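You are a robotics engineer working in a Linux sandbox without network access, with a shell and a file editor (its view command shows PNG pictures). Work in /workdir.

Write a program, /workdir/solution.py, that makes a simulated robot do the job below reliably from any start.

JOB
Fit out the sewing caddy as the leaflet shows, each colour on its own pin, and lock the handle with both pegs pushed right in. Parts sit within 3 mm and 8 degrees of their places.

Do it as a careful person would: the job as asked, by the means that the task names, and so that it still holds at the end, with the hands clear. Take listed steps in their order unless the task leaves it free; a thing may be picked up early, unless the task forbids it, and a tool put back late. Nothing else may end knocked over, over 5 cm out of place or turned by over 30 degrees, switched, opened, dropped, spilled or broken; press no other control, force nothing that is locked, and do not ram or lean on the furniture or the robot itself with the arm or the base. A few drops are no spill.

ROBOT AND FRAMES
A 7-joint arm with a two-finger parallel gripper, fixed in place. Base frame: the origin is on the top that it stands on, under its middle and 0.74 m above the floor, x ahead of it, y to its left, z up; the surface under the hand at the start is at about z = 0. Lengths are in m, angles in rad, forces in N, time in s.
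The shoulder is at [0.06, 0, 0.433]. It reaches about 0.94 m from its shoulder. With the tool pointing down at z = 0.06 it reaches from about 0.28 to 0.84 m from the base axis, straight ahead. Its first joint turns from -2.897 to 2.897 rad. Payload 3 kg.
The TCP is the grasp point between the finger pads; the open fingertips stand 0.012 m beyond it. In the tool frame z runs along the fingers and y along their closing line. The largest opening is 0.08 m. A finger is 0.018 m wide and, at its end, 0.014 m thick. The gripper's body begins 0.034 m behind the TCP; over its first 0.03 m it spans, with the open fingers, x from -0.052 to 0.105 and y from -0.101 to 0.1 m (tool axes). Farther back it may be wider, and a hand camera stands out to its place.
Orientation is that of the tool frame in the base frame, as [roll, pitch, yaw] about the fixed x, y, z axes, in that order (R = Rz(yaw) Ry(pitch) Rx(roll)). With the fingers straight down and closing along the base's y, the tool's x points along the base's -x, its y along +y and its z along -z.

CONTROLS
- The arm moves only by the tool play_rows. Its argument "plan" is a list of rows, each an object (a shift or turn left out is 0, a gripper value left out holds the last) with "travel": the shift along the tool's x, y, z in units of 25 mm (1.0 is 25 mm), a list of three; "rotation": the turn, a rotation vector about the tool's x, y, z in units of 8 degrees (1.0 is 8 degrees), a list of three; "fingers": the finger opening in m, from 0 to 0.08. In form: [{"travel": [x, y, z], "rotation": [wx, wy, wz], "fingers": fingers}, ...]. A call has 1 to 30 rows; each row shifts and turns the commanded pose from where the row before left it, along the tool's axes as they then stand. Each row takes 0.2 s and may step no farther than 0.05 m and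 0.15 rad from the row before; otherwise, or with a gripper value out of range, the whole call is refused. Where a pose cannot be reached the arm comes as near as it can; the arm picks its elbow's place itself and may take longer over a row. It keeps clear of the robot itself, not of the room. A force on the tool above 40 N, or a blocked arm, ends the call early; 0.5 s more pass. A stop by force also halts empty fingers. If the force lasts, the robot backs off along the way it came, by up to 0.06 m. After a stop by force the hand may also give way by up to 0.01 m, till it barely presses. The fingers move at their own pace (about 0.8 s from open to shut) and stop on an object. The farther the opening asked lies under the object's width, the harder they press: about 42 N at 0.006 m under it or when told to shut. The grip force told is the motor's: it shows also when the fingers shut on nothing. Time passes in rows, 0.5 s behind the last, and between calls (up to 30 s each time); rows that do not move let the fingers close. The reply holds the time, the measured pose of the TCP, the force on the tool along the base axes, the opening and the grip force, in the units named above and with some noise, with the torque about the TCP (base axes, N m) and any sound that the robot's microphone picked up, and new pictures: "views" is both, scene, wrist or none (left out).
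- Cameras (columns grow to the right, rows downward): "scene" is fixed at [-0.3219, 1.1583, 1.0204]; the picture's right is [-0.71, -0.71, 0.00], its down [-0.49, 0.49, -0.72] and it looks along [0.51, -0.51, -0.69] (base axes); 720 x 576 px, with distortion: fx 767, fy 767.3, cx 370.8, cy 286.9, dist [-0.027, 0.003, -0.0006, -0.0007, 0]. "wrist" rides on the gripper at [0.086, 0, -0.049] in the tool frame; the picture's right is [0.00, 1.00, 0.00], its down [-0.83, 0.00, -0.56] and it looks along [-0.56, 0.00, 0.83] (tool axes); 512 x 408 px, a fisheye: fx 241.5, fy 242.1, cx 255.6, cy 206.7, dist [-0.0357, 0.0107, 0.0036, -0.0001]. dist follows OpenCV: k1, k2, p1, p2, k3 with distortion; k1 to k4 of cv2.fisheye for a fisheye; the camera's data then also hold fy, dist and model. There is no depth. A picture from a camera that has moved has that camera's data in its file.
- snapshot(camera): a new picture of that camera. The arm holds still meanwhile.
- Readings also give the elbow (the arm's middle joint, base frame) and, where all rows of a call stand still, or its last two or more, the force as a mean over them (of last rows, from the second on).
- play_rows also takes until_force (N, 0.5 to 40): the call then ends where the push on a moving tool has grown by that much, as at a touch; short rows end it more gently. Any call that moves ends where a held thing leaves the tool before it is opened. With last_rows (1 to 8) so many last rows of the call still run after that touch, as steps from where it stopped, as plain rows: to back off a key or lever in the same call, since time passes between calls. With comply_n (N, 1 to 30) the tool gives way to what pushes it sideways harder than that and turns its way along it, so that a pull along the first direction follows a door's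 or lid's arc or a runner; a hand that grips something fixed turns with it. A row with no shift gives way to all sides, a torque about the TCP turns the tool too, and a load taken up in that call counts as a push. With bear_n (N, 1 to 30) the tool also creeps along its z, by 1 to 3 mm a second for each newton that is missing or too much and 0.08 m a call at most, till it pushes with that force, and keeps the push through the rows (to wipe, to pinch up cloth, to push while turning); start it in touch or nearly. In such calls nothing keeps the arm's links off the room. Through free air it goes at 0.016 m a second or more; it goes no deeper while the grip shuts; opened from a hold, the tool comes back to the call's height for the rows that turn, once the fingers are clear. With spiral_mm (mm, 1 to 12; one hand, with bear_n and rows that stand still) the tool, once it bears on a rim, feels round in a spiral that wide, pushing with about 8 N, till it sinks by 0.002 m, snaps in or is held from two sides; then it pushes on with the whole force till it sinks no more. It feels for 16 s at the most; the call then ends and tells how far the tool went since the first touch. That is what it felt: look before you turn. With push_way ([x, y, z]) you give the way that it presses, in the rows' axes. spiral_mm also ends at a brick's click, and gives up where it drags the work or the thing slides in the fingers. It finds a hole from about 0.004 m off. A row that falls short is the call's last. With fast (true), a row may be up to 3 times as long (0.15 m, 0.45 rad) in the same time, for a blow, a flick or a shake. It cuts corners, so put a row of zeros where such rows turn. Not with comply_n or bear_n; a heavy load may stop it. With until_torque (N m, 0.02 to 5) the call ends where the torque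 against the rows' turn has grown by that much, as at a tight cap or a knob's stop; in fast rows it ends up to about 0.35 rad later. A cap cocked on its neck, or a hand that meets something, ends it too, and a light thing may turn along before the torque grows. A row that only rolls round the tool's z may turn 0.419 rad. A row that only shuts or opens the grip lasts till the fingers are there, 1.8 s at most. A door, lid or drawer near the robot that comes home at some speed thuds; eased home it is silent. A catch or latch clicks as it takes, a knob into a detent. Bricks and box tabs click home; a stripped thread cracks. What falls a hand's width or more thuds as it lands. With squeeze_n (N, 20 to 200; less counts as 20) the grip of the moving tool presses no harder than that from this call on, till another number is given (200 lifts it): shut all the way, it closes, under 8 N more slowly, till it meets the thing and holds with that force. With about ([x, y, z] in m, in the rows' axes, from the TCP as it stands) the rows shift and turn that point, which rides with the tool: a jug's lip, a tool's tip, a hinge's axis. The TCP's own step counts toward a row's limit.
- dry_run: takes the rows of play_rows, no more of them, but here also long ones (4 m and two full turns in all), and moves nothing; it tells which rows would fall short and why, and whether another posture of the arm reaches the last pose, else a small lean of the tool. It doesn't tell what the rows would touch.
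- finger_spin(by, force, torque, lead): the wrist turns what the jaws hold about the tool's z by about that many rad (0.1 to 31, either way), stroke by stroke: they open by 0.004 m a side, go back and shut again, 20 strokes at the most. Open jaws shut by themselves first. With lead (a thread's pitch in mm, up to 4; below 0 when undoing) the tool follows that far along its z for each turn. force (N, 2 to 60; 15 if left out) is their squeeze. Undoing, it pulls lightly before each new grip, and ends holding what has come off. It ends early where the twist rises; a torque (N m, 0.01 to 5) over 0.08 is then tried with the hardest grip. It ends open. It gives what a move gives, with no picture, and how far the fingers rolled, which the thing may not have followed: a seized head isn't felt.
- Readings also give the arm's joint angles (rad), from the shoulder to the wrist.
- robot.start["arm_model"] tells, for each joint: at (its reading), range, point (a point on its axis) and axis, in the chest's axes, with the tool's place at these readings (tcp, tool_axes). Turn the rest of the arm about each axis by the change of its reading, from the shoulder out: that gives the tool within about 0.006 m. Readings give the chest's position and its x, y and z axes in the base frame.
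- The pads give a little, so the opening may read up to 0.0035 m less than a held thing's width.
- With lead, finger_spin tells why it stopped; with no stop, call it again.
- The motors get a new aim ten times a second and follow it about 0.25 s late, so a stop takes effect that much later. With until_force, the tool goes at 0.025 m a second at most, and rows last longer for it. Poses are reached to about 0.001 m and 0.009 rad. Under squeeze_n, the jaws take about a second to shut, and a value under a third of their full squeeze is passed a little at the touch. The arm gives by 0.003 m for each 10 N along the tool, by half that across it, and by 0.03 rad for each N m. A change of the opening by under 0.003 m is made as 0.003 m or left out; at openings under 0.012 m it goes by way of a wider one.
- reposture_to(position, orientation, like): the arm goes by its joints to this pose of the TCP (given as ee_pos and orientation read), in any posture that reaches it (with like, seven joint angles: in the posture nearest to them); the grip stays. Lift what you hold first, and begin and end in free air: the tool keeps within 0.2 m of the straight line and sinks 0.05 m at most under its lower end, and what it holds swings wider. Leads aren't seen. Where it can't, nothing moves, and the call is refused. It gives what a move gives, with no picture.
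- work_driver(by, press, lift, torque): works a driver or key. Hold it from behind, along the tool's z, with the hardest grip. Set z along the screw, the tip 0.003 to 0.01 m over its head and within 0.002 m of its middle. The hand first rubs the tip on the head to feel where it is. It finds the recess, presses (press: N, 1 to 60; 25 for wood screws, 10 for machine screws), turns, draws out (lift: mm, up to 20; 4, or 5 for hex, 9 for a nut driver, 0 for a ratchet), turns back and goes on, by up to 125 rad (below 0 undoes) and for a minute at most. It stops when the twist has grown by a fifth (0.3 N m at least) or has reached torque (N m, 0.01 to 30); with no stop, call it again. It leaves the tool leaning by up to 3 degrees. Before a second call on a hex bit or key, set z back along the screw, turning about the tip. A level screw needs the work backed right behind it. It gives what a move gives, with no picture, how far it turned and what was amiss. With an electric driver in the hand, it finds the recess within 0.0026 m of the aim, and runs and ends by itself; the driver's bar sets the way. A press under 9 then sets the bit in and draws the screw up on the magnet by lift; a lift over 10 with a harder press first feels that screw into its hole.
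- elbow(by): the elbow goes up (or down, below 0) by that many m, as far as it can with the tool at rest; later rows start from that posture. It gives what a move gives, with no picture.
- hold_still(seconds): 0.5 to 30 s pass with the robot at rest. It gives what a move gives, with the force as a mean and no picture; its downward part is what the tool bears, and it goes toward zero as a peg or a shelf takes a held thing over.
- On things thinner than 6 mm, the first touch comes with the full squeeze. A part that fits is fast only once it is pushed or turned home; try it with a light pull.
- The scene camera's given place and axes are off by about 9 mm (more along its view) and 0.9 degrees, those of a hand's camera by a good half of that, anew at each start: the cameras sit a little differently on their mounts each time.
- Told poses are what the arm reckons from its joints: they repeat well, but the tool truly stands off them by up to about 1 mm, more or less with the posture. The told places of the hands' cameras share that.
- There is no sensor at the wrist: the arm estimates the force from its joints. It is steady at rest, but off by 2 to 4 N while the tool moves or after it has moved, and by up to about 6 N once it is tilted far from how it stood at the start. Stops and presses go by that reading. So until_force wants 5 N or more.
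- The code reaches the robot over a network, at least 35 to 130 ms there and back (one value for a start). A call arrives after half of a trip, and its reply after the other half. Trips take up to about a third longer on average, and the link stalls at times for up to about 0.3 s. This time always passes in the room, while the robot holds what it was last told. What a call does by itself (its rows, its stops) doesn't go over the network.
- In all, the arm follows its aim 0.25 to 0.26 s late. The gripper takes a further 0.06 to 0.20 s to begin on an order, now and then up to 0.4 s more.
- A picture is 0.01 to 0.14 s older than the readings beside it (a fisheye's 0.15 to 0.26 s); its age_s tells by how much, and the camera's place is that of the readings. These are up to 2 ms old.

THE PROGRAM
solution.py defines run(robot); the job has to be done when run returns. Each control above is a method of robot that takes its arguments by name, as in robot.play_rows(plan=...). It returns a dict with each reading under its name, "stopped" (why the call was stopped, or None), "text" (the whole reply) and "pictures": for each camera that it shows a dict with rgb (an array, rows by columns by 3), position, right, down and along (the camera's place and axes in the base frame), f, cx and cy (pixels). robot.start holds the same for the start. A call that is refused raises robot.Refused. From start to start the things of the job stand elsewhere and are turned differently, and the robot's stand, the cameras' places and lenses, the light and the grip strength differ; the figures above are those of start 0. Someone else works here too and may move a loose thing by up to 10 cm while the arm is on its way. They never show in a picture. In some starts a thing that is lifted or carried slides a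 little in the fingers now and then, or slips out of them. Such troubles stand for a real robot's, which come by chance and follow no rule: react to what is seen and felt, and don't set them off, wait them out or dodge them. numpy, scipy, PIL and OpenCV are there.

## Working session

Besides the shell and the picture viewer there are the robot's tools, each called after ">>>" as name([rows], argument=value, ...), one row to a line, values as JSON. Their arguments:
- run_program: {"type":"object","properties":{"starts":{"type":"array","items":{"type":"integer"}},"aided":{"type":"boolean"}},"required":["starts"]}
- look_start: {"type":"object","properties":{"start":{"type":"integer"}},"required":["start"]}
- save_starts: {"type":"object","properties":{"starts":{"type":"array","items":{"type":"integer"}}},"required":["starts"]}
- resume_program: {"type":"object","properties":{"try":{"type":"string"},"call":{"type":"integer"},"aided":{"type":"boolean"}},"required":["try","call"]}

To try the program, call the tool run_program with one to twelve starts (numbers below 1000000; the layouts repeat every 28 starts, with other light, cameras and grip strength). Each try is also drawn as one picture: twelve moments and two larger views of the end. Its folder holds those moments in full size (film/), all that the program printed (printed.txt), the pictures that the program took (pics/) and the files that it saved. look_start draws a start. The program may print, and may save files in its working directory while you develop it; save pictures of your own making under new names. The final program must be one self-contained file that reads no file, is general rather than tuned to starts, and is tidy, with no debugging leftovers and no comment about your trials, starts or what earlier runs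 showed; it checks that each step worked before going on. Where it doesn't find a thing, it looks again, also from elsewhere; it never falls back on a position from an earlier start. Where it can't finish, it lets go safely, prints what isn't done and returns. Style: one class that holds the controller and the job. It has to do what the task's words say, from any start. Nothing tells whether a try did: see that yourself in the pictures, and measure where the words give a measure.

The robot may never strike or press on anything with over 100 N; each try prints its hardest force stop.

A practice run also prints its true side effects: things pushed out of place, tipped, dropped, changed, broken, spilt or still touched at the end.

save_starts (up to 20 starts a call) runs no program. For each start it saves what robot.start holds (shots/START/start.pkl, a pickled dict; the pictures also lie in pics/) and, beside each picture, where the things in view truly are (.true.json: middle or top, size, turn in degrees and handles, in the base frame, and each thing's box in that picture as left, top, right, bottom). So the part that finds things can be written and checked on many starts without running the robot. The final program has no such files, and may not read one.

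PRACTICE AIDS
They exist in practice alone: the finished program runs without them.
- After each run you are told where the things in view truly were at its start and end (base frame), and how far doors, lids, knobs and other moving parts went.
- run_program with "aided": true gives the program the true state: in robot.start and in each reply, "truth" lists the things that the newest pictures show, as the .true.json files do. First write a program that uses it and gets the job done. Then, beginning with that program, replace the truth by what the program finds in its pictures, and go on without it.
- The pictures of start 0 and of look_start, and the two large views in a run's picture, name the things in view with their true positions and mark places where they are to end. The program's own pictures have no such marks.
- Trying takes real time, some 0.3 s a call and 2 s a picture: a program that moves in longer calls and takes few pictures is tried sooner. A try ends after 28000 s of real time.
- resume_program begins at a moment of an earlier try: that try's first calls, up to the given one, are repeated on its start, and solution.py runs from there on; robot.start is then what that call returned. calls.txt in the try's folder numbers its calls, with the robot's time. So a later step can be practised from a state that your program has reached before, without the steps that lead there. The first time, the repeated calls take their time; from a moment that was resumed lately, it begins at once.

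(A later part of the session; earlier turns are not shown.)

```bash
cd /workdir/dev; cat src/00_head.py src/10_geometry.py src/12_colour.py src/15_consts.py
```

```text
"""Fits out the sewing caddy.

Every thing is modelled as boxes and turned pieces. The models are found in the pictures by
colour and outline, fitted to the edges there, and used to pick grasps that clear the rest.
"""
from collections import namedtuple
from contextlib import suppress
from itertools import product
from types import SimpleNamespace

import cv2
import numpy as np
from numpy.linalg import norm
from scipy.spatial.transform import Rotation

MM = 0.001
DEG = np.pi / 180
UP = np.array([0.0, 0.0, 1.0])

Shape = namedtuple("Shape", "boxes cones lathes drums colours middle radius")
Hold = namedtuple("Hold", "cost pose width rock play rough", defaults=[np.eye(4), 0, False])
Exit = namedtuple("Exit", "level aside pose joints")
Way = namedtuple("Way", "cost where first joints opening")
Errand = namedtuple("Errand", "cost places entry extra", defaults=[0, 0])
Plan = namedtuple("Plan", "cost hold pick errand")


def require(condition, otherwise):
    if not condition:
        raise RuntimeError(otherwise)


# ---------------------------------------------------------------- poses

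def pose(rotation=np.eye(3), place=(0, 0, 0)):
    matrix = np.eye(4)
    matrix[:3, :3], matrix[:3, 3] = rotation, place
    return matrix


def shift(x=0.0, y=0.0, z=0.0):
    return pose(place=(x, y, z))


def turn(axis, angle):
    return pose(Rotation.from_euler(axis, angle).as_matrix())


def twist(vector):
    """The pose of a shift (first three numbers) and a rotation vector."""
    return pose(Rotation.from_rotvec(vector[3:]).as_matrix(), vector[:3])


def untwist(matrix):
    return np.r_[matrix[:3, 3], Rotation.from_matrix(matrix[:3, :3]).as_rotvec()]


def inverse(matrix):
    return np.linalg.inv(matrix)


def apply(matrix, points):
    """Points moved by one pose, or by each of a stack of poses."""
    place = matrix[:3, 3] if matrix.ndim == 2 else matrix[..., None, :3, 3]
    return np.asarray(points) @ np.swapaxes(matrix[..., :3, :3], -1, -2) + place


def unit(vector):
    return vector / (norm(vector, axis=-1, keepdims=True) + 1e-12)


def along(axis, place):
    """A pose at the place with its z along the axis and its y level."""
    z = unit(np.asarray(axis, float))
    y = unit(np.cross(UP, z)) if abs(z[2]) < 0.99999 else np.array([0.0, 1.0, 0.0])
    return pose(np.c_[np.cross(y, z), y, z], place)


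def gap(one, other):
    """The distance and the angle between two poses."""
    step = untwist(inverse(one) @ other)
    return norm(step[:3]), norm(step[3:])


def blend(one, other, share):
    return one @ twist(untwist(inverse(one) @ other) * share)


def slant(axis, other=(0, 0, 1)):
    return np.arccos(np.clip(np.dot(axis, other), -1, 1))


def tilt_cost(tools):
    tilt = slant(-tools[..., :3, 2])
    return np.where(tilt < 75 * DEG, (tilt / (30 * DEG)) ** 2, np.inf)


def levers(frame, points, slopes):
    """How values with these slopes at the points change as the points shift and turn with the frame."""
    slopes = slopes @ frame[:3, :3]
    return np.c_[slopes, np.cross(apply(inverse(frame), points), slopes)]


# ---------------------------------------------------------------- shapes

def box(x0, x1, y0, y1, z0, z1, colour):
    return "box", np.array([sorted((x0, x1)), sorted((y0, y1)), sorted((z0, z1))]).T * MM, colour


def lathe(profile, x=0.0, y=0.0):
    """A turned piece: rows of radius, height and the colour up to that point."""
    return "lathe", np.array([(x, y) + row[:2] for row in profile]) * MM, [row[2] for row in profile[1:]]


def solid(*pieces):
    """Gathers boxes and turned pieces (given in mm) into one shape."""
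    boxes = [piece for piece in pieces if piece[0] == "box"]
    lathes = [piece for piece in pieces if piece[0] == "lathe"]
    cones = [np.c_[rows[:-1], rows[1:, 2:]] for _, rows, _ in lathes]
    hulls = [corners for _, corners, _ in boxes]
    drums = [(*rows[0, :2], rows[:, 2].max(), rows[:, 3].min(), rows[:, 3].max()) for _, rows, _ in lathes]
    ends = np.array(hulls + [[(x - r, y - r, z0), (x + r, y + r, z1)] for x, y, r, z0, z1 in drums])
    low, high = ends[:, 0].min(0), ends[:, 1].max(0)
    return Shape(np.array(hulls).reshape(-1, 2, 3), np.vstack(cones + [np.zeros((0, 6))]),
                 [piece[1:] for piece in lathes], np.array(drums).reshape(-1, 5),
                 [piece[2] for piece in boxes] + [colour for piece in lathes for colour in piece[2]],
                 (low + high) / 2, norm(high - low) / 2)


def cast(shape, where, eye, rays):
    """How far each ray from the eye goes till it meets the shape, and which face that is."""
    eye, rays = apply(inverse(where), eye), rays @ where[:3, :3]
    depth, face = np.full(len(rays), np.inf), np.full(len(rays), -1)
    aim = shape.middle - eye
    near = np.flatnonzero(norm(aim - rays * np.maximum(rays @ aim, 0)[:, None], axis=1) < shape.radius)
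    if not len(near):
        return depth, face
    rays = np.where(np.abs(rays[near]) < 1e-4, 1e-4, rays[near])
    ends = (shape.boxes - eye)[None] / rays[:, None, None]
    enter, leave = ends.min(2).max(2), ends.max(2).min(2)
    hits = [np.where((enter < leave) & (enter > 0), enter, np.inf)]
    x, y, r0, z0, r1, z1 = shape.cones.T
    t0, dt = (z0 - eye[2]) / rays[:, 2:], (z1 - z0) / rays[:, 2:]
    ax, ay = eye[0] - x + t0 * rays[:, :1], eye[1] - y + t0 * rays[:, 1:2]
    bx, by = dt * rays[:, :1], dt * rays[:, 1:2]
    a, b = bx * bx + by * by - (r1 - r0) ** 2, ax * bx + ay * by - r0 * (r1 - r0)
    with np.errstate(invalid="ignore", divide="ignore"):
        root = np.sqrt(b * b - a * (ax * ax + ay * ay - r0 * r0))
        share = np.array([(-b - root) / a, (-b + root) / a])
        t = t0 + share * dt
        hits.append(np.where((share >= 0) & (share <= 1) & (t > 0), t, np.inf).min(0))
    hits = np.hstack(hits)
    depth[near] = hits.min(1)
    face[near] = np.where(np.isfinite(depth[near]), hits.argmin(1), -1)
    return depth, face


def mirrored(shape, where, points, faces, rays):
    """The rays as the faces of a turned shape throw them back at these points."""
    _, _, r0, z0, r1, z1 = shape.cones[faces].T
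    radial = unit(apply(inverse(where), points)[:, :2])
    normals = unit(np.c_[radial * (z1 - z0)[:, None], r0 - r1]) @ where[:3, :3].T
    return rays - 2 * normals * (rays * normals).sum(1, keepdims=True)


def distance(shape, where, points, within=0.05):
    """Signed distance of the points from the shape, up to a limit; turned pieces count as full drums."""
    flat, middle = points.reshape(-1, 3), apply(where, shape.middle)
    least = np.full(len(flat), within)
    near = np.flatnonzero(np.einsum("ni,ni->n", flat - middle, flat - middle) < (shape.radius + within) ** 2)
    x, y, z = apply(inverse(where), flat[near]).T
    offsets = [[np.abs(v - (low + high) / 2) - (high - low) / 2 for v, (low, high) in zip((x, y, z), corners.T)]
               for corners in shape.boxes]
    offsets += [[np.hypot(x - x0, y - y0) - r, np.abs(z - (z0 + z1) / 2) - (z1 - z0) / 2]
                for x0, y0, r, z0, z1 in shape.drums]
    least[near] = np.min([norm(np.maximum(d, 0), axis=0) + np.minimum(np.max(d, 0), 0) for d in offsets], 0)
    return np.minimum(least, within).reshape(points.shape[:-1])


def spread(length, spacing):
    count = max(1, int(round(length / spacing)))
    return (np.arange(count)[:, None] + 0.5) / count


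def skin(shape, spacing):
    """Points all over the shape's faces, edges included."""
    patches = []
    for corners in shape.boxes:
        ticks = [np.linspace(low, high, int(np.ceil((high - low) / spacing)) + 1) for low, high in corners.T]
        grid = np.stack(np.meshgrid(*ticks), -1).reshape(-1, 3)
        patches.append(grid[((grid == corners[0]) | (grid == corners[1])).any(1)])
    for x, y, r0, z0, r1, z1 in shape.cones:
        rings = np.linspace((r0, z0), (r1, z1), int(np.ceil(np.hypot(r1 - r0, z1 - z0) / spacing)) + 1)
        rings = [(r, z, 2 * np.pi * spread(2 * np.pi * r, spacing)) for r, z in rings]
        patches.append(np.vstack([np.c_[x + r * np.cos(a), y + r * np.sin(a), z + 0 * a] for r, z, a in rings]))
    return np.vstack(patches)


def creased(shape, points, tangents):
    """Which points on the edges of a shape's boxes are no mere seam between two flush boxes."""
    u, v = np.roll(tangents, 1, 1), np.roll(tangents, 2, 1)
    around = (points + 0.1 * MM * np.array([u + v, u - v, v - u, -u - v]))[:, :, None]
    return ((around > shape.boxes[:, 0]) & (around < shape.boxes[:, 1])).all(3).any(2).sum(0) % 2 == 1


def outline(shape, where, eye, spacing):
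    """Points and directions of the shape's creases and contours as seen from the eye (shape's frame)."""
    eye = apply(inverse(where), eye)
    points, tangents = [np.zeros((0, 3))], [np.zeros((0, 3))]

    def line(start, end):
        shares = spread(norm(end - start), spacing)
        points.append(start + shares * (end - start))
        tangents.append(np.tile(unit(end - start), (len(shares), 1)))

    for corners in shape.boxes:
        for axis in range(3):
            u, v = (axis + 1) % 3, (axis + 2) % 3
            for i, j in ((0, 0), (0, 1), (1, 0), (1, 1)):
                faces_eye = (eye[u] > corners[i, u]) == i or (eye[v] > corners[j, v]) == j
                if faces_eye and corners[1, axis] - corners[0, axis] > spacing / 2:
                    ends = corners.copy()
                    ends[:, u], ends[:, v] = corners[i, u], corners[j, v]
                    line(*ends)
    points, tangents = np.vstack(points), np.vstack(tangents)
    real = creased(shape, points, tangents)
    points, tangents = [points[real]], [tangents[real]]
    for rows, colours in shape.lathes:
        centre, r, z = np.r_[rows[0, :2], 0], rows[:, 2], rows[:, 3]
        away, bearing = np.hypot(*(eye - centre)[:2]) + 1e-9, np.arctan2(*(eye - centre)[1::-1])
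        steps = unit(np.c_[np.diff(r), np.diff(z)])
        for k, (dr, dz) in enumerate(steps):
            cosine = (r[k] + dr / dz * (eye[2] - z[k])) / away if dz > 0.01 else 2
            if abs(cosine) < 1 and np.hypot(r[k + 1] - r[k], z[k + 1] - z[k]) > spacing / 3:
                for angle in bearing + np.arccos(cosine) * np.array([1, -1]):
                    radial = np.array([np.cos(angle), np.sin(angle), 0])
                    line(centre + r[k] * radial + z[k] * UP, centre + r[k + 1] * radial + z[k + 1] * UP)
        for k in np.flatnonzero(r > 0):
            angles = 2 * np.pi * spread(2 * np.pi * r[k], spacing)[:, 0]
            before, after = max(k - 1, 0), min(k, len(steps) - 1)
            facing = [dz * (away * np.cos(angles - bearing) - r[k]) > dr * (eye[2] - z[k])
                      for dr, dz in steps[[before, after]]]
            crease = before == after or steps[before] @ steps[after] < 0.75 or colours[before] != colours[after]
            angles = angles[facing[0] | facing[1] if crease else facing[0] != facing[1]]
            points.append(centre + np.c_[r[k] * np.cos(angles), r[k] * np.sin(angles), z[k] + 0 * angles])
            tangents.append(np.c_[-np.sin(angles), np.cos(angles), 0 * angles])
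    return np.vstack(points), np.vstack(tangents)


# ---------------------------------------------------------------- lenses

def told_camera(picture):
    axes = Rotation.from_matrix(np.transpose([picture["right"], picture["down"], picture["along"]]))
    return pose(axes.as_matrix(), picture["position"])


def project(lens, camera, points):
    """Pixels of points for a camera at the given pose."""
    x, y, z = np.moveaxis((points - camera[:3, 3]) @ camera[:3, :3], -1, 0)
    k, radius = lens["dist"], np.hypot(x, y) + 1e-12
    if lens["model"] == "fisheye":
        angle = np.arctan2(radius, z)
        scale = angle * np.polyval([*k[3::-1], 1], angle * angle) / radius
    else:
        z = np.maximum(z, 0.3 * radius + 1e-6)
        scale = np.polyval([k[4], k[1], k[0], 1], (radius / z) ** 2) / z
    return np.stack([lens["cx"] + lens["f"] * scale * x, lens["cy"] + lens["fy"] * scale * y], -1)


def sight(lens, camera, pixels):
    """Unit rays through pixels for a camera at the given pose."""
    x, y = (pixels[..., 0] - lens["cx"]) / lens["f"], (pixels[..., 1] - lens["cy"]) / lens["fy"]
    k, fisheye = lens["dist"], lens["model"] == "fisheye"
    bent = true = np.hypot(x, y) + 1e-12
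    for _ in range(6):
        true = bent / np.polyval([*k[3::-1], 1] if fisheye else [k[4], k[1], k[0], 1], true * true)
    angle = true if fisheye else np.arctan(true)
    return np.stack([np.sin(angle) * x / bent, np.sin(angle) * y / bent, np.cos(angle)], -1) @ camera[:3, :3].T


def sample(image, pixels):
    """The image's values at any array of pixels."""
    flat = pixels.reshape(-1, 2).astype(np.float32)
    padded = np.resize(flat, (len(flat) // 1024 + 1, 1024, 2)) if len(flat) else np.zeros((1, 1, 2), np.float32)
    values = cv2.remap(image, padded, None, cv2.INTER_LINEAR, borderMode=cv2.BORDER_REPLICATE)
    return values.reshape(-1, *image.shape[2:])[:len(flat)].reshape(pixels.shape[:-1] + image.shape[2:])


# ---------------------------------------------------------------- colours

# Logarithms of red to green, blue to green and brightness, less the mat's: the middle, then the spread.
COLOURS = dict(
    mat=(0, -0.02, -0.2, 0.12, 0.12, 0.9), paper=(0.37, -0.44, 0.7, 0.13, 0.14, 0.7),
    table=(0.84, -1.08, 0.1, 0.18, 0.2, 1), wood=(0.7, -1.06, 0.1, 0.2, 0.28, 1.3),
    felt=(0.48, -0.79, 0.4, 0.11, 0.15, 0.9), walnut=(0.9, -0.86, -0.7, 0.24, 0.28, 1.3),
    brass=(0.87, -1.8, -0.4, 0.35, 0.55, 1.3), black=(0.4, -0.42, -2, 0.4, 0.45, 0.8),
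    red=(2.15, -0.3, -1.3, 0.5, 0.3, 0.9), orange=(1.6, -1.7, -0.3, 0.3, 0.42, 1.2),
    yellow=(0.75, -2.3, -0.5, 0.18, 0.42, 1.2), green=(-0.5, -1.4, -1.1, 0.28, 0.3, 1.1),
    blue=(-0.22, 0.85, -1, 0.28, 0.35, 1.1), purple=(1.07, 0.8, -1.3, 0.25, 0.32, 1.1),
    velvet=(2.3, -0.15, -0.25, 0.7, 0.2, 0.55), pink=(1.05, -0.07, 0.5, 0.4, 0.14, 0.8),
    steel=(0.3, -0.38, -0.6, 0.15, 0.18, 1.2), shine=(0.3, -0.38, 0.4, 0.12, 0.15, 0.9),
    hollow=(0.5, -0.7, -1, 0.4, 0.6, 1.3), cream=(0.42, -0.66, 1.05, 0.16, 0.25, 0.7))


def tones_of(light):
    """Colour ratios and brightness, with the camera's softening of bright lights undone."""
    red, green, blue = np.moveaxis(np.log((light + 0.004) / (1.15 - light)), -1, 0)
    return np.dstack([red - green, blue - green, np.log(light.mean(2) + 0.004)])


def mat_tone(tones):
    """The mat's tone in a picture: the commonest one among the bluest of the muted colours."""
    tones = tones[(norm(tones[..., :2], axis=2) < 0.8) & (tones[..., 2] > -2.8)]
    blueness = tones[:, 1] - tones[:, 0]
    tone = np.median(tones[blueness >= np.percentile(blueness, 92)], 0)
    for _ in range(3):
        tone = np.median(tones[norm((tones - tone)[:, :2], axis=1) < 0.12], 0)
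    return tone


def likeness(tones, colours):
    return np.exp(-0.5 * (((tones - colours[..., :3]) / colours[..., 3:]) ** 2).sum(-1))


def ridges(plan):
    """What stands out as narrow in a ground plan."""
    return plan - cv2.GaussianBlur(plan, (0, 0), 2.5)


def grain_of(light):
    """How clearly an edge runs through each pixel, as the cosine and sine of twice its direction."""
    dx, dy = (cv2.Sobel(np.log(light + 0.02), -1, *order, scale=1 / 8) for order in ((1, 0), (0, 1)))
    xx, yy, xy = (dx * dx).sum(2), (dy * dy).sum(2), (dx * dy).sum(2)
    return cv2.GaussianBlur(np.dstack([yy - xx, -2 * xy]) / (xx + yy + 0.01)[..., None], (0, 0), 1.2)


# ---------------------------------------------------------------- settings

def slack(across, up, tilt, spin):
    """How far a fit may move a thing (mm and degrees), along and about the axes that it is told in."""
    return np.array([across * MM, across * MM, up * MM, tilt * DEG, tilt * DEG, spin * DEG])


SIDES = (1, -1)
SPINS = np.array([turn("z", angle) for angle in np.arange(0, 360, 15) * DEG])
FINE_SPINS = np.array([turn("z", angle * DEG) for angle in (0, 5, -5)])
HALF_TURNS = SPINS[::12]
FLIP = turn("x", np.pi)

ROW = np.repeat([25 * MM, 8 * DEG], 3)
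GIVE = 0.3 * MM
STRETCHED_ELBOW = 0.47
WRIST_RADIUS, ELBOW_RADIUS = 0.062, 0.085
HUB = np.array([0.4, 0, 0])
HIGH_POSTURE = np.array([np.nan, -0.4, 0, 2.6, 0, 0.95, np.nan])
DETOURS = list(product(np.arange(0.09, 0.37, 0.03), np.array([(0, 0), (0.05, 0), (0, 0.05), (0, 0.12), (0.15, 0)])))
ROOM = 22 * MM

GAMMA = 1.6
GAZE = shift(0.086, 0, -0.048) @ turn("y", -20 * DEG)
DISC = 1.15 * np.array([(x, y, 0) for x, y in product(np.linspace(-1, 1, 21), repeat=2) if np.hypot(x, y) < 1.01])
SQUARE = np.array(list(product(range(-3, 4), range(-3, 4), [0]))) * MM
CUBE = np.array(list(product(range(-3, 4), range(-3, 4), (-1.5, 0, 1.5)))) * MM
CELL = 6 * MM
GROUND = np.arange(-0.4, 1.2, CELL), np.arange(-1.1, 1.1, CELL)
ATTITUDES = [UP, -UP, *SPINS[:, :3, 0], *(SPINS[::3] @ turn("y", 35 * DEG))[:, :3, 2]]
SEEN, SURE = 0.22, 0.42
FIXED = slack(1e-3, 1e-3, 1e-3, 1e-3)
LOOSE = slack(3, 1.5, 10, 10)
RESTING = slack(1, 0.3, 0.3, 1)
STEADY = slack(1.5, 0.3, 0.15, 0.5)
IN_HAND = np.array([0.1 * MM, 0.4 * MM, 0.1 * MM, 0.3 * DEG, 1.5 * DEG, 0.3 * DEG])

# What is looked at on the mat (mm), from how far (mm), from which side and how far off the vertical (degrees).
TOUR = [((-280, -130), 270, 0, 25), ((-260, -150), 250, -90, 20), ((-30, -140), 240, 180, 20),
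        ((0, -140), 250, -90, 20), ((0, -140), 240, 70, 12), ((30, -140), 240, 0, 20), ((200, -270), 250, 135, 10),
        ((290, -100), 260, 180, 25), ((290, -90), 260, -90, 20), ((340, -110), 230, 60, 15)]
OUTSKIRTS = np.array([(480, -60, 20), (60, -380, 20), (-260, -380, 20), (0, -140, 20), (400, 150, 20)]) * MM
TOUR_OPENINGS = [0.08, 0.08, 0.05, 0.03, 0.015, 0.065, 0.08, 0.08, 0.08, 0.08]

ATTEMPTS = 9
PLAY = 7 * MM
HOVER = 65 * MM
LEANS = np.union1d(np.arange(-140, 141, 10), [-135, -45, 45, 135]) * DEG
ROCKS = np.array([shift(z=4 * MM) @ turn("x", angle * DEG) @ shift(z=-4 * MM) for angle in (0, 6.5, -6.5)])
SPOTS = np.array([shift(x * MM, y * MM, 9 * MM) for x in range(-320, 321, 20) for y in range(-225, 40, 20)])
SHOVES = 45 * MM * SPINS[::6, :3, 0]
SWIRL = np.array([(np.cos(0.8 * k), np.sin(0.8 * k)) for k in range(24)]) * np.linspace(0.3, 1.8, 24)[:, None] * MM
PROBES = np.array([(0, 0), (0, 0), (1.3, 0), (-1.3, 0), (0, 1.2), (0, -1.2), (2.6, 0), (-2.6, 0)]) * MM
```

```bash
ls /workdir/runs | tail -3; cd /workdir/runs/037_start280; cut -c1-170 trace.txt | tail -70
```

```text
034_start253
035_start252
037_start280
    caddy err[-0.9 -0.3 -0.5] tilt 0/0 dyaw 0.1 s0
    found s1 cpu 30
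      handle 0.49 err[-0.6  0.3 -1. ] tilt 0/0 dyaw -0.2
      peg 0.49 err[  21.1 -416.    -3.9] tilt 92/17
      peg 0.39 err[-0.6  0.8 -2.2] tilt 96/17
  plan handle cpu 0 cost 0.0 hold [ 70.   0. 118. 180.   0.   0.] pick cost 0.0 tilt 0 errand 0.0
  take handle #36 t1014 s2
    track handle  0.53 err[-0.6  0.3 -0.9] tilt 0/0 dyaw 0.0 s3
    width 16.1 force 28.6
== handle #48 t1070 s4
  search handle #48 t1070 s5
    found s6 cpu 34
      handle 0.54 err[-2.   0.7 -1.1] tilt 84/85 dyaw 0.2
  plan handle cpu 0 None
  plan handle cpu 13 cost 15.9 hold [-140.    3.   82.  180.   60.   90.] pick cost 1.3 tilt 24 errand 7.0
  take handle #61 t1093 s7
    track handle  0.56 err[-2.1  0.2 -1.2] tilt 84/85 dyaw 0.1 s8
    width 9.8 force 28.8
  set_down handle #69 t1139 s9
    track handle held 0.39 err[-0.7  1.4 -0.3] tilt 1/1 dyaw 0.2 s10
      #75 play_rows stopped in row 11: the force on the tool changed by as much as was ask  F [1.6, 1.1, 1.7]
    release #75 t1161 off [346.9 -14.3  89.7] F [1.6, 1.1, 1.7]
  -> False cpu 70
== handle #77 t1166 s11
  search handle #77 t1166 s12
    found s13 cpu 2
      handle 0.56 err[-0.1 -0.  -0.7] tilt 0/0 dyaw -0.4
  plan handle cpu 0 cost 0.0 hold [ 70.   0. 118. 180.   0.   0.] pick cost 0.0 tilt 0 errand 0.0
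  take handle #91 t1197 s14
    track handle  0.54 err[-0.8  0.3 -0.9] tilt 0/0 dyaw -0.3 s15
    width 16.1 force 28.2
  insert handle #99 t1220 s16
    track caddy  0.44 err[-0.7  0.7 -0.8] tilt 0/0 dyaw 0.1 s17
    track handle held 0.45 err[-0.9  0.7 -2.1] tilt 1/0 dyaw -0.1 s18
    track caddy  0.47 err[-0.7  0.7 -0.8] tilt 0/0 dyaw 0.1 s19
    track handle held 0.43 err[-1.2  1.  -1.1] tilt 0/0 dyaw -0.1 s20
    release #108 t1247 off [0.4 0.2 0.3] F [-0.4, 1.7, 0.0]
    track caddy  0.46 err[-0.6  0.4 -0.7] tilt 0/0 dyaw 0.1 s21
    seat handle 0.52 [0.4 0.9 0.5] err[-0.6 -0.1 -0.6] tilt 0/0 dyaw -0.1 s22
  -> True cpu 15
  recover #115 t1263
END #116 t1265 cpu 142 rss 1046
```

```bash
cd /workdir/dev; cat src/20_models.py src/30_arm.py
```

```text
# ---------------------------------------------------------------- the things (sizes in mm)

PINS = dict(red=-102, orange=-64, yellow=-19, green=19, blue=64, purple=102)
FLOOR = 20

CADDY = solid(
    box(-126, 126, -81, 81, 10, FLOOR, "felt"),
    *[box(-135, 135, 81 * s, 90 * s, 10, 50, "walnut") for s in SIDES],
    *[box(126 * s, 135 * s, -81, 81, 10, 50, "walnut") for s in SIDES],
    *[box(120.5 * s, 126 * s, 3.4 * t, 8 * t, FLOOR, 47.5, "walnut") for s in SIDES for t in SIDES],
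    *[box(x + 3.4 * t, x + 8 * t, 75.5 * s, 81 * s, FLOOR, 47.5, "walnut")
      for x in (-42, 42) for s in SIDES for t in SIDES],
    *[box(146 * s, 151 * s, -13.5, 13.5, 11, 49.5, "brass") for s in SIDES],
    *[box(135 * s, 146 * s, 8.4 * t, 13.5 * t, 11, 49.5, "brass") for s in SIDES for t in SIDES],
    *[lathe([(2.5, FLOOR), (2.5, 51.5, "brass"), (1.8, 54.5, "brass"), (0, 54.5, "brass")], x, 43)
      for x in PINS.values()],
    lathe([(28, FLOOR), (28, 28.5, "wood"), (24, 28.5, "wood"), (24, FLOOR, "wood")], -82, -42),
    lathe([(16.2, FLOOR), (16.2, 40, "wood"), (11.3, 40, "wood"), (11.3, FLOOR, "wood")], -18, -42),
    lathe([(12, FLOOR), (12, 46, "wood"), (6.4, 46, "wood")], 21, -42),
    lathe([(6.4, 46), (4.7, 58, "wood"), (0, 58, "wood")], 21, -42),
    lathe([(13, FLOOR), (13, 50, "wood"), (2, 50, "wood")], 83, -42),
    lathe([(2, 50), (2, 66, "brass"), (0, 66, "brass")], 83, -42))
CADDY_OUTSIDE, CADDY_INSIDE = np.array([135, 90, 50]) * MM, np.array([126, 81]) * MM
LONG_DIVIDER = solid(
    box(-38.6, 38.6, -3, 3, 0, 36, "wood"),
    *[box(45.4 * s, 125.5 * s, -3, 3, 0, 36, "wood") for s in SIDES],
    *[box(38.6 * s, 45.4 * s, -3, 3, 0, 18, "wood") for s in SIDES])
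CROSS_DIVIDER = solid(
    box(-80.5, 80.5, -3, 3, 18, 36, "wood"), *[box(3.4 * s, 80.5 * s, -3, 3, 0, 18, "wood") for s in SIDES])
HANDLE = solid(
    box(-145.2, 145.2, -7.5, 7.5, 111, 125, "walnut"),
    *[box(135.5 * s, 145.5 * s, -7.8, 7.8, 0, 111, "walnut") for s in SIDES])
REELS = {colour: solid(lathe([
    (3.3, 8), (3.3, 0, "hollow"), (14.5, 0, "wood"), (14.5, 3.5, "wood"), (13.6, 3.5, "wood"), (13.6, 48.5, colour),
    (14.5, 48.5, "wood"), (14.5, 52, "wood"), (3.3, 52, "wood"), (3.3, 44, "hollow")])) for colour in PINS}
PINCUSHION = solid(lathe([
    (0, 0), (23, 0, "wood"), (23, 37, "wood"), (22, 37, "wood"),
    *[(22 * np.cos(a), 37 + 20 * np.sin(a), "velvet") for a in np.arange(15, 91, 15) * DEG]]))
THIMBLE = solid(lathe([
    (0, 15), (7.2, 15, "steel"), (7.2, 0, "steel"), (10.1, 0, "shine"), (9.4, 17, "shine"), (8.2, 20.9, "shine"),
    (0.1, 21.2, "shine"), (0, 23, "shine")]))
NEEDLE_CASE = solid(lathe([
    (0, 0), (10, 0, "black"), (10, 51.5, "black"), (11, 51.5, "brass"), (11, 67, "brass"), (7, 74, "brass"),
    (0, 74, "brass")]))
BOBBIN = solid(lathe([(2.7, 0), (10.5, 0, "pink"), (10.5, 12, "pink"), (2.7, 12, "pink"), (2.7, 0, "hollow")]))
PEG = solid(lathe([(0, 0), (1.9, 0, "wood"), (3.9, 3, "wood"), (3.9, 24, "wood")]),
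            lathe([(3.9, 24), (9, 24, "cream"), (9, 40, "cream"), (0, 40, "cream")]))

# Where a divider can lie on the caddy's rim, its top edge standing out: x, y and the turn of its pose.
LEDGES = [(x, -67.5 * s, 90 - 90 * s) for x in (0, 48, -48) for s in SIDES] + [(112.5 * s, 0, 90 * s) for s in SIDES]

MAT_TOP = 9
MAT = solid(box(-360, 360, -259.5, 259.5, 5, MAT_TOP - 0.3, "wood"), box(-352, 352, -251.5, 251.5, 8, MAT_TOP, "mat"))
TABLE = solid(box(-1200, 1200, -1200, 1200, -50, 0, "table"),
              box(-1200, 1200, 275, 400, 0, 900, "paper"), box(740, 900, -1200, 275, 0, 900, "paper"))
RESTS = solid(
    *[box(224 * s, 242 * s, -218, -192, MAT_TOP, 17, "wood") for s in SIDES],
    *[box(224 * s, 242 * s, 7 * t - 205, 13.3 * t - 205, 17, 20, "wood") for s in SIDES for t in SIDES],
    *[box(206 * s, 217 * s, -213, -197, MAT_TOP, 22, "wood") for s in SIDES],
    *[box(x - 7, x + 7, 7, 24, MAT_TOP, 17, "wood") for x in (-93, 93)],
    *[box(x - 8.5, x + 8.5, y - 7, y + 7, MAT_TOP, 17, "wood") for x in (-215, -275) for y in (-100, 12)],
    *[box(-352, -324, y - 12, y + 12, MAT_TOP, 27, "wood") for y in (-230, 51)],
    *[box(340 + 11.5 * s, 340 + 17 * s, -6.5, 27.5, MAT_TOP, 25, "wood") for s in SIDES],
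    *[box(323, 357, 10.5 + 11.5 * s, 10.5 + 17 * s, MAT_TOP, 25, "wood") for s in SIDES])
WORKPLACE = solid(box(-480, 725, -520, 250, -50, 200, "wood"))
LEAFLET = solid(box(-210, 210, 0, 3, 0, 297, "paper"))
LEAFLET_ON_MAT = shift(0, 62.6 * MM, 15 * MM) @ turn("x", -30.8 * DEG)
PEDESTAL = solid(box(-300, 147, -130, 217, 67, 102, "black"), lathe([(100, 102), (100, 520, "paper")], 50, 0))

PAD_LINES = np.array([[(8.8, 1.5, 9.4), (8.8, 7, 9.4)], [(8.8, 9.4, 8), (8.8, 9.4, -5)],
                      [(-6.9, 6, -6.6), (-6.9, 1.5, -6.6)]])
PAD_NORMALS = np.repeat([(0, 0, 1), (0, 1, 0), (-1, 0, 0), (0, 0, 1), (0, -1, 0), (-1, 0, 0)], 8, 0) * MM
BODY = solid(box(-22, 22, -103, 103, -108, -32, "paper"))
PALM = solid(
    box(-20, 20, -94, 94, -45, -34, "paper"), box(-20, 20, -101, 101, -108, -45, "paper"),
    box(-52, -20, -17, 17, -80, -43, "black"),
    box(76, 108, -13, 13, -80, -48, "black"), box(20, 90, -10, 10, -96, -72, "black"),
    lathe([(44, -158), (44, -108, "paper")]), lathe([(36, -150), (36, -112, "paper"), (0, -112, "paper")], -37, -37))


def fingers(opening):
    y = opening / 2 / MM
    return solid(*[box(-x, x, (y + inner) * s, (y + outer) * s, z0, z1, "black") for s in SIDES
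                   for x, inner, outer, z0, z1 in ((9, 0, 14, -6, 12), (10, 7, 20, -16, -6), (10.5, 12, 26, -34, -16))])


def pad_edges(opening):
    """Points and directions of the pads' tips, outer edges and far top edges, as the hand's camera sees them."""
    ends = PAD_LINES * MM + (0, opening / 2, 0)
    ends = np.vstack([ends, ends * (1, -1, 1)])
    ways = ends[:, 1:] - ends[:, :1]
    return (ends[:, :1] + spread(8, 1) * ways).reshape(-1, 3), unit(ways[:, 0]).repeat(8, 0)


def thing(name, shape, where=None, mark=None, **more):
    return SimpleNamespace(name=name, shape=shape, pose=where, mark=mark, held=False, **more)


def at(x, y, z, axis="z", angle=0):
    return shift(x * MM, y * MM, z * MM) @ turn(axis, angle * DEG)


def grasp(point, lean, back):
    """The tool's pose over a frame: leaning about the closing line, y, and staying so many mm back."""
    return point @ turn("y", lean * DEG) @ FLIP @ shift(z=-back * MM)


def peg_rescues():
    """Holds for a peg that is hard to get at: by its pin, askew on its head, or by its ends as a jaw sweeps it in."""
    holds = [Hold(3, grasp(at(0, 0, 11), lean, 7), 7.8 * MM) for lean in range(-180, 180, 15)]
    for skew, lean, s in product((18, -18, 33, -33), range(-30, 31, 15), SIDES):
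        over = grasp(at(0, 0, 32, "x", skew), 90 * s + lean, 7 + abs(lean) / 15)
        holds.append(Hold(5 + abs(skew) / 20, over, 23 * MM, rough=True))
    holds += [Hold(7, grasp(at(0, 0, 33), 90 * s, 11.5), 18 * MM, rough=True) for s in SIDES]
    for skew, sweep, s, (back, aside) in product((0, 12, -12), (0, 16, -16), SIDES, [(5, 0), (8.5, 0), (8, 5), (8, -5)]):
        over = grasp(at(aside, 0, 20, "x", 90 * s) @ turn("z", skew * DEG), 0, back)
        holds.append(Hold(3 + abs(skew) / 6 + abs(sweep) / 8 + abs(aside) / 5, over, 40 * MM,
                          at(0, 0, sweep), 2 * abs(sweep) * MM, rough=True))
    return holds


def handle_rescues():
    """Holds for a handle that has fallen over: by an arm."""
    return [Hold(3 + back / 5, grasp(at(140.5 * s, 0, z, "z", 90), lean * t, back), 10 * MM, rough=True)
            for s, t, z, back, lean in product(SIDES, SIDES, (80, 45), (3, 8, 11), range(40, 151, 10))]


def divider_rescues():
    """Holds for a divider that has fallen over.

    It is pinched across its width, or, where a finger can get under its top edge, rocked up by the
    closing jaws till it lies flat between them.
    """
    holds = []
    for x, s, back in product((20, -20, 60, -60), SIDES, (0, 4)):
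        for rock, lean in product((20, 32, 42), (0, 20, -20)):
            lift = 33 * np.tan(rock * DEG)
            holds.append(Hold(2 + back / 2, grasp(at(x, 0, 35), lean, back), 6 * MM,
                              at(0, 0, 35, "x", rock * s) @ at(0, -lift * s, -35), 2 * lift * MM))
        holds += [Hold(2 + abs(skew) / 10 + back / 4, grasp(at(x, 0, 18, "x", 90 * s + skew), 0, depth), 36 * MM)
                  for skew in range(-24, 25, 12) for depth in [6 + back - 0.3 * abs(skew)]]
    return holds


def kit():
    """The parts in the leaflet's order.

    A mark is the colour that a small part is known by, and how high on the part that is; a long
    part has a rest on the mat instead. A seat is the part's pose in the caddy, the entry how far
    back along its z it is clear of that. A hold, the best first, is a point (x, z) of the part,
    how far the TCP stays behind that point, and the hand's roll about the part's x.
    """
    def part(name, shape, seat, entry, width, holds, mark=None, rest=None, flips=False):
        alike, middle = SPINS if mark else HALF_TURNS, shape.middle
        holds = [Hold(0.4 * rank, at(x, 0, z, "x", roll) @ turn("y", lean) @ FLIP @ shift(z=-back * MM),
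                      (width + 5 * bool(roll)) * MM)
                 for rank, (x, z, back, roll) in enumerate(holds) for lean in LEANS]
        if mark and shape is not PEG:
            holds += [Hold(3, shift(*middle) @ turn("x", 90 * DEG * s) @ shift(z=-back * MM), 2 * middle[2])
                      for s in SIDES for back in (5, 8.5)]
        rescues = peg_rescues if shape is PEG else list if mark else handle_rescues if shape is HANDLE else divider_rescues
        points = skin(shape, 6 * MM)
        return thing(
            name, shape, mark=mark, rest=rest, seat=seat, entry=entry * MM, holds=holds, points=points,
            rescues=rescues(),
            ends=middle + np.outer(SIDES, (0 if mark else points[:, 0].max(), 0, 0)),
            alike=np.vstack([alike, shift(*2 * middle) @ FLIP @ alike]) if flips else alike,
            last=None, sure=False, fitted=None, shifts=0, tries=0, presses=0)

    return [
        part("long divider", LONG_DIVIDER, at(0, 0, FLOOR), 30, 6,
             [(x, 35, back, 0) for back in (0, 3) for x in (0, 22, -22, 62, -62, 95, -95)], rest=at(0, 15.5, MAT_TOP)),
        *[part("cross divider", CROSS_DIVIDER, at(42 * s, 0, FLOOR, "z", 90), 30, 6,
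               [(x * t, 33, 0, 0) for x in (18, 60) for t in SIDES], rest=at(30 * s - 245, -44.5, MAT_TOP, "z", 90))
          for s in SIDES],
        *[part(f"{colour} reel", REELS[colour], at(x, 43, FLOOR), 34.5, 29,
               [(0, 42, 0, 0), (0, 44, 4, 0), (0, 44, 8, 0)], (colour, 26), flips=True) for colour, x in PINS.items()],
        part("pincushion", PINCUSHION, at(-82, -42, FLOOR), 8.5, 46, [(0, 32, 4, 0), (0, 34, 8, 0)], ("velvet", 45)),
        part("thimble", THIMBLE, at(21, -42, 46), 12, 20, [(0, 11, 4, 0), (0, 12, 7, 0), (0, 11, 9, 0)], ("shine", 12)),
        part("needle case", NEEDLE_CASE, at(-18, -42, FLOOR), 20, 22,
             [(0, 60, 0, 0), (0, 60, 6, 0), (0, 60, 9, 0), (0, 30, 8, 0)], ("brass", 62)),
        part("bobbin", BOBBIN, at(83, -42, 50), 16, 21, [(0, 6, 8, 0), (0, 8, 8.5, 0)], ("pink", 6), flips=True),
        part("handle", HANDLE, at(0, 0, 16), 33.5, 16,
             [(70, 118, 0, 0), (0, 118, 0, 0), *[(0, 118, 0, 40 * s) for s in SIDES]],
             rest=at(-338, -89.5, MAT_TOP, "z", 90)),
        *[part("peg", PEG, at(127 * s, 0, 36, "y", 90 * s), 24, 18,
               [(0, z, back, 0) for z, back in ((38, 5), (38, 7.5), (41, 5), (41, 7.5), (40, 9.5))], ("cream", 32),
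               rest=at(200 * s, -203.5, 28, "y", 90 * s)) for s in SIDES]]


class CaddyFitter:
    """The robot's controller and the job."""

    def __init__(self, robot):
        self.robot = robot
        model, chest = robot.start["arm_model"], robot.start["chest position"]
        self.home, self.limits = np.array(model["at"]), np.array(model["range"])
        self.limits[3, 0] = STRETCHED_ELBOW
        self.pivots, self.axes = np.array(model["point"]) + chest, unit(np.array(model["axis"]))
        self.home_tool = pose(Rotation.from_matrix(np.transpose(model["tool_axes"])).as_matrix(),
                              np.add(model["tcp"], chest))
        self.palm_points = skin(PALM, 11 * MM)
        self.mat, self.table, self.rests = thing("mat", MAT), thing("table", TABLE), thing("rests", RESTS)
        self.leaflet, self.caddy = thing("leaflet", LEAFLET), thing("caddy", CADDY, shoved=False)
        self.parts = kit()
        self.things = [self.mat, self.table, self.rests, self.leaflet, self.caddy,
                       thing("pedestal", PEDESTAL, np.eye(4)), *self.parts]
        self.tints, self.dice, self.whim = {}, np.random.default_rng(0), 0
        self.note(robot.start)
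        self.aim = self.tool
        self.mount = self.told_mount = inverse(self.tool) @ told_camera(robot.start["pictures"]["wrist"])

    # ------------------------------------------------------------ kinematics

    def forward(self, joints):
        """Tool poses, joint places and joint axes for a stack of postures."""
        chain, places, axes = np.eye(4)[None].repeat(len(joints), 0), [], []
        for angles, pivot, axis in zip((joints - self.home).T, self.pivots, self.axes):
            places.append(chain[:, :3, :3] @ pivot + chain[:, :3, 3])
            axes.append(chain[:, :3, :3] @ axis)
            link = np.eye(4)[None].repeat(len(joints), 0)
            link[:, :3, :3] = Rotation.from_rotvec(np.outer(angles, axis)).as_matrix()
            link[:, :3, 3] = pivot - link[:, :3, :3] @ pivot
            chain = chain @ link
        return chain @ self.home_tool, np.stack(places, 1), np.stack(axes, 1)

    def postures(self, goals, seed=None):
        """Joint angles for a stack of tool poses, and how far each stays from its limits (-1: no way)."""
        if seed is None:
            wrist = goals[:, :3, 3] - 0.2 * goals[:, :3, 2] - self.pivots[0]
            seed = np.tile([0, 0.4, 0, 2.1, 0, 0.65, 0], (len(goals), 1))
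            seed[:, 0] = np.arctan2(wrist[:, 1], wrist[:, 0])
            neutral = self.forward(seed)[0]
            x, y = np.einsum("nij,nik->knj", neutral[:, :3, :2], goals[:, :3, :2])
            roll = np.arctan2(x[:, 1] - y[:, 0], x[:, 0] + y[:, 1])
            seed[:, 6] = (roll - self.limits[6].mean() + np.pi) % (2 * np.pi) - np.pi + self.limits[6].mean()
        joints = np.broadcast_to(seed, (len(goals), 7))
        low, high = self.limits.T
        for left in range(50, 0, -1):
            tools, places, axes = self.forward(joints)
            turns = Rotation.from_matrix(goals[:, :3, :3] @ tools[:, :3, :3].transpose(0, 2, 1)).as_rotvec()
            error = np.c_[goals[:, :3, 3] - tools[:, :3, 3], 0.3 * turns]
            levers = np.dstack([np.cross(axes, tools[:, None, :3, 3] - places), 0.3 * axes])
            jacobian = levers.transpose(0, 2, 1)
            solver = levers @ inverse(jacobian @ levers + 1e-4 * np.eye(6))
            ease = np.maximum(low + 0.35 - joints, 0) - np.maximum(joints - high + 0.35, 0)
            ease[:, 2] -= 0.15 * joints[:, 2]
            ease[:, 4] -= 0.3 * joints[:, 4] * np.exp(-(joints[:, 5] / 0.25) ** 2)
            ease = ease[..., None] * (left > 8)
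            step = (solver @ (error[..., None] - jacobian @ ease) + ease)[..., 0]
            joints = np.clip(joints + step / np.maximum(1, np.abs(step).max(1, keepdims=True) / 0.3), low, high)
        margin = np.minimum(joints - low, high - joints).min(1)
        return joints, np.where(norm(error, axis=1) < 1 * MM, margin, -1)

    # ------------------------------------------------------------ moving

    def note(self, reply):
        """Takes in a reply's readings; tells whether the call ran to its end."""
        self.tool = pose(Rotation.from_euler("xyz", reply["orientation"]).as_matrix(), reply["ee_pos"])
        self.joints, self.opening, self.reply = np.array(reply["joint angles"]), reply["width"], reply
        ran = not reply["stopped"] and not any("out of reach" in key for key in reply)
        if not ran:
            self.aim = self.tool
        for part in self.in_hand():
            if self.opening < 1.2 * MM or "left the tool" in (reply["stopped"] or ""):
                self.let_go(part)
                self.lose(part, "slipped out of the fingers")
        return ran

    def lead(self, stops, **options):
        """Leads the tool through these poses, one a row; tells whether it got to the last."""
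        for batch in (stops[k:k + 30] for k in range(0, len(stops), 30)):
            steps = [untwist(inverse(one) @ other) for one, other in zip([self.aim, *batch], batch)]
            rows = [{"travel": step[:3], "rotation": step[3:]} for step in np.round(steps / ROW, 6).tolist()]
            self.aim = batch[-1]
            if not self.note(self.robot.play_rows(plan=rows, **options)):
                return False
        return True

    def line_to(self, goal, pace):
        way, spin = gap(self.aim, goal)
        count = int(np.ceil(max(way / pace, spin / 0.1, 1)))
        return [blend(self.aim, goal, (k + 1) / count) for k in range(count)]

    def move(self, goal, pace=0.025, rest=2):
        """Moves the tool straight to a pose, by at most `pace` a row."""
        require(self.lead(self.line_to(goal, pace) + [goal] * rest), "the arm was held up")

    def feel(self, goal, pace, force):
        """Moves the tool straight toward a pose, till it meets this force."""
        start, way = self.aim, (goal - self.aim)[:3, 3]
        if not self.lead(self.line_to(goal, pace) + [goal] * 2, until_force=force):
            self.aim = blend(start, goal, way @ (self.tool - start)[:3, 3] / (way @ way + 1e-12))

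    def grip(self, opening):
        self.note(self.robot.play_rows(plan=[{"fingers": float(np.clip(opening, 0, 0.08))}]))

    def exits(self, tool, joints, load):
        """The poses that the tool can rise to with its load, straight or moving to the middle or off the base."""
        hub = HUB if self.mat.pose is None else apply(self.mat.pose, (0, -0.2, 0))
        ways = unit(np.array([hub - tool[:3, 3], tool[:3, 3] - self.pivots[0]])[:, :2])
        vias = np.array([shift(*step @ ways, max(level - tool[2, 3], 0)) @ tool for level, step in DETOURS])
        raised, margins = self.postures(vias, joints)
        room = self.least_distance(apply(np.linspace(tool, vias, 8).reshape(-1, 4, 4), load), 8 * MM).reshape(8, -1)
        return [Exit(level, sum(step), via, joints if np.allclose(via, tool) else posture)
                for (level, step), via, posture, margin, free in zip(DETOURS, vias, raised, margins, room.T)
                if np.allclose(via, tool) or margin > 0.03 and free.min() > free[0] - 2 * MM]

    def clear(self, one, other, load, room):
        """Whether the arm and its load keep this much room as the joints go from one posture to the other."""
        swing = np.linspace(one, other, 25)
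        elbow = self.elbow_room(swing)
        return (self.arm_room(swing).min() > room and elbow.min() > min(elbow[0] - 3 * MM, 0)
                and self.least_distance(apply(self.forward(swing)[0], load), 2 * room).min() > room)

    def route(self, goal, joints, load):
        """An exit and the postures from there toward a goal: the least detour, else by high postures; or None."""
        def high(end):
            return np.where(np.isnan(HIGH_POSTURE), end.joints, HIGH_POSTURE)

        ends = self.exits(self.tool, self.joints, load), self.exits(goal, joints, load)
        pairs = [(out, back) for out, back in product(*ends) if out.level == back.level]
        for out, back in sorted(pairs, key=lambda pair: pair[0].level + pair[0].aside + pair[1].aside):
            if self.clear(out.joints, back.joints, load, ROOM):
                return out, [back.joints]
        for room in (ROOM, ROOM / 2):
            out, back = (next((end for end in side if self.clear(end.joints, high(end), load, room)), None)
                         for side in ends)
            if out and back:
                return out, [high(out), high(back), back.joints]
        return None

    def swing(self, joints, halvings=3):
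        """Goes by the joints to a posture, in halves if the robot refuses the whole."""
        goal = self.forward(joints[None])[0][0]
        try:
            reply = self.robot.reposture_to(position=list(goal[:3, 3]), like=list(joints),
                                            orientation=list(Rotation.from_matrix(goal[:3, :3]).as_euler("xyz")))
        except self.robot.Refused:
            require(halvings, "the arm cannot take up that posture")
            self.swing((self.joints + joints) / 2, halvings - 1)
            return self.swing(joints, halvings - 1)
        self.aim = goal
        require(self.note(reply), "the arm was held up")

    def reach(self, goal, joints):
        """Brings the tool to a pose and posture; tells whether there was a way.

        If the arm comes to its exit in another posture than was foreseen, that is made good or the way planned anew.
        """
        load = np.vstack([self.palm_points, skin(fingers(self.opening), 8 * MM)]
                         + [apply(part.pose, part.points) for part in self.in_hand()])
        for _ in range(4):
            if not (route := self.route(goal, joints, load)):
                break
            out, stops = route
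            if gap(self.tool, out.pose)[0] > 2 * MM:
                self.lead(self.line_to(out.pose, 0.025))
                require(not self.reply["stopped"], "the arm was held up")
            for detour in ([], [out.joints]):
                if self.clear(self.joints, (detour + stops)[0], load, 0.4 * ROOM):
                    for stop in detour + stops:
                        self.swing(stop)
                    self.move(goal)
                    return True
        return False

    def travel(self, goal, joints):
        require(self.reach(goal, joints), "there is no clear way for the arm")

    # ------------------------------------------------------------ clearance

    def in_hand(self):
        return [part for part in self.parts if part.held]

    def obstacles(self):
        return [other for other in self.things if other.pose is not None and not other.held]

    def least_distance(self, points, within, skip=None):
        """How near each stack of points comes to the things."""
        return np.min([distance(other.shape, other.pose, points, within).min(tuple(range(1, points.ndim - 1)))
                       for other in self.obstacles() if other is not skip], 0)

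    def arm_room(self, joints):
        """How far wrist and forearm stay from the things, for a stack of postures."""
        tools, places, axes = self.forward(joints)
        wrist, forearm = places[:, 5], places[:, 3] - places[:, 5]
        spine = [apply(tools, [(0, 0, -0.21)])[:, 0], wrist + 0.04 * axes[:, 5], wrist - 0.04 * axes[:, 5],
                 wrist + 0.25 * forearm, wrist + 0.5 * forearm]
        return self.least_distance(np.stack(spine, 1), 0.12) - WRIST_RADIUS

    def elbow_room(self, joints):
        """How far the elbow stays from the things, for a stack of postures."""
        _, places, axes = self.forward(joints)
        elbow, wrist = places[:, 3], places[:, 5]
        hump = wrist + axes[:, 4] * ((elbow - wrist) * axes[:, 4]).sum(1, keepdims=True)
        knobs = np.stack([elbow + 0.06 * axes[:, 3], elbow - 0.06 * axes[:, 3], hump], 1)
        return self.least_distance(knobs, 0.12) - ELBOW_RADIUS

    def rate(self, paths, opening, part=None):
        """Costs and first postures of short paths (a stack of stacks of tool poses); inf where barred."""
        cost, joints = tilt_cost(paths[:, -1]), np.zeros((len(paths), 7))
        hand = ((skin(fingers(opening), 4.5 * MM), 0.5 * MM, 6 * MM, part), (self.palm_points, 2 * MM, 14 * MM, None))
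        for (poses, weight), (points, least, ample, skip) in product(((paths[:, -1:], 0), (paths, 3)), hand):
            if len(free := np.flatnonzero(np.isfinite(cost))):
                room = self.least_distance(apply(poses[free], points), ample, skip)
                cost[free] += np.where(room > least, weight * ((ample - room) / (ample - least)) ** 2, np.inf)
        if len(free := np.flatnonzero(np.isfinite(cost))):
            last, last_margin = self.postures(paths[free, -1])
            joints[free], first_margin = self.postures(paths[free, 0], last)
            margin = np.minimum(first_margin, last_margin)
            cost[free] += 4 * np.maximum(np.abs(joints[free] - last).max(1) - 0.35, 0)
            room = np.min([self.arm_room(last), self.elbow_room(last), self.elbow_room(joints[free])], 0)
            cost[free] += np.where((margin > 0.025) & (room > 0),
                                   30 * np.maximum(0.35 - margin, 0) ** 2 + 4 * (margin < 0.08), np.inf)
        return cost + self.whim * self.dice.random(len(cost)), joints
```

>>> resume_program(try="031_start287", call=492, aided=true)

```text
start 287: the program ran to its end; ended at 1904 s after 238 calls; force stops 0; side effects: none; picture: runs/038_start287/film.png
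truly, at the start (base frame, m): sewing caddy middle [0.278, 0.35, 0.042], turned -90.0 degrees; long divider middle [0.433, 0.35, 0.027], turned -90.0 degrees; cross divider middle [0.373, 0.625, 0.027], turned 0.0 degrees; cross divider middle [0.373, 0.565, 0.027], turned 0.0 degrees; red cotton reel middle [0.394, 0.074, 0.035], turned -1.0 degrees; orange cotton reel middle [0.261, 0.157, 0.035], turned 83.0 degrees; yellow cotton reel middle [0.438, 0.075, 0.035], turned -90.0 degrees; green cotton reel middle [0.363, 0.14, 0.035], turned -90.0 degrees; blue cotton reel middle [0.288, 0.075, 0.035], turned -90.0 degrees; purple cotton reel middle [0.438, 0.14, 0.035], turned -90.0 degrees; wound bobbin middle [0.348, 0.068, 0.015], turned 115.0 degrees; pincushion middle [0.307, -0.024, 0.034], turned -50.0 degrees; needle case middle [0.428, 0.01, 0.046], turned -90.0 degrees; steel thimble middle [0.395, -0.033, 0.01], turned -9.0 degrees; carrying handle middle [0.328, 0.688, 0.072], turned 0.0 degrees; locking peg middle [0.12, 0.579, 0.009], turned 121.0 degrees
truly, at the end (base frame, m): sewing caddy middle [0.278, 0.384, 0.042], turned -90.0 degrees; long divider middle [0.278, 0.383, 0.047], turned -90.0 degrees; cross divider middle [0.278, 0.426, 0.047], turned 0.0 degrees; cross divider middle [0.278, 0.342, 0.047], turned 0.0 degrees; red cotton reel middle [0.321, 0.486, 0.055], turned 102.0 degrees; orange cotton reel middle [0.321, 0.447, 0.055], turned 126.0 degrees; yellow cotton reel middle [0.321, 0.403, 0.055], turned -103.0 degrees; green cotton reel middle [0.321, 0.365, 0.055], turned -32.0 degrees; blue cotton reel middle [0.321, 0.32, 0.055], turned -14.0 degrees; purple cotton reel middle [0.321, 0.281, 0.055], turned 178.0 degrees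; wound bobbin middle [0.236, 0.301, 0.065], turned 161.0 degrees; pincushion middle [0.236, 0.466, 0.058], turned -84.0 degrees; needle case middle [0.236, 0.402, 0.066], turned 59.0 degrees; steel thimble middle [0.237, 0.363, 0.067], turned 142.0 degrees; carrying handle middle [0.278, 0.383, 0.088], turned 90.0 degrees; locking peg middle [0.278, 0.531, 0.045], turned 90.0 degrees
Trying again: the peg did not come between the fingers.
['peg', 'peg'] fitted
```

>>> resume_program(try="031_start289", call=612, aided=true)

```text
start 289: the program ran to its end; ended at 1784 s after 94 calls; force stops 0; side effects: none; picture: runs/039_start289/film.png
truly, at the start (base frame, m): sewing caddy middle [0.278, 0.5, 0.042], turned -90.0 degrees; long divider middle [0.433, 0.5, 0.027], turned -90.0 degrees; cross divider middle [0.373, 0.775, 0.027], turned 0.0 degrees; cross divider middle [0.373, 0.715, 0.027], turned 0.0 degrees; red cotton reel middle [0.29, 0.147, 0.035], turned -164.0 degrees; orange cotton reel middle [0.051, 0.383, 0.026], turned 115.0 degrees; yellow cotton reel middle [0.438, 0.225, 0.035], turned -90.0 degrees; green cotton reel middle [0.273, 0.29, 0.035], turned 159.0 degrees; blue cotton reel middle [0.315, 0.219, 0.035], turned -23.0 degrees; purple cotton reel middle [0.45, 0.335, 0.035], turned -6.0 degrees; wound bobbin middle [0.263, 0.201, 0.015], turned 149.0 degrees; pincushion middle [0.213, 0.185, 0.038], turned -90.0 degrees; needle case middle [0.394, 0.165, 0.046], turned -7.0 degrees; steel thimble middle [0.342, 0.172, 0.021], turned 19.0 degrees; carrying handle middle [0.328, 0.838, 0.072], turned 0.0 degrees; locking peg middle [0.214, 0.721, 0.026], turned 90.0 degrees
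truly, at the end (base frame, m): sewing caddy middle [0.278, 0.497, 0.042], turned -90.0 degrees; long divider middle [0.278, 0.497, 0.047], turned -90.0 degrees; cross divider middle [0.278, 0.539, 0.047], turned 0.0 degrees; cross divider middle [0.278, 0.454, 0.047], turned -180.0 degrees; red cotton reel middle [0.321, 0.599, 0.055], turned -88.0 degrees; orange cotton reel middle [0.321, 0.561, 0.055], turned -155.0 degrees; yellow cotton reel middle [0.321, 0.516, 0.055], turned -15.0 degrees; green cotton reel middle [0.321, 0.478, 0.055], turned -52.0 degrees; blue cotton reel middle [0.321, 0.432, 0.055], turned 56.0 degrees; purple cotton reel middle [0.321, 0.395, 0.055], turned 70.0 degrees; wound bobbin middle [0.236, 0.413, 0.065], turned -46.0 degrees; pincushion middle [0.236, 0.58, 0.058], turned -90.0 degrees; needle case middle [0.236, 0.516, 0.066], turned -6.0 degrees; steel thimble middle [0.236, 0.476, 0.067], turned -86.0 degrees; carrying handle middle [0.278, 0.496, 0.088], turned -90.0 degrees; locking peg middle [0.278, 0.644, 0.045], turned 90.0 degrees
['peg'] fitted
```

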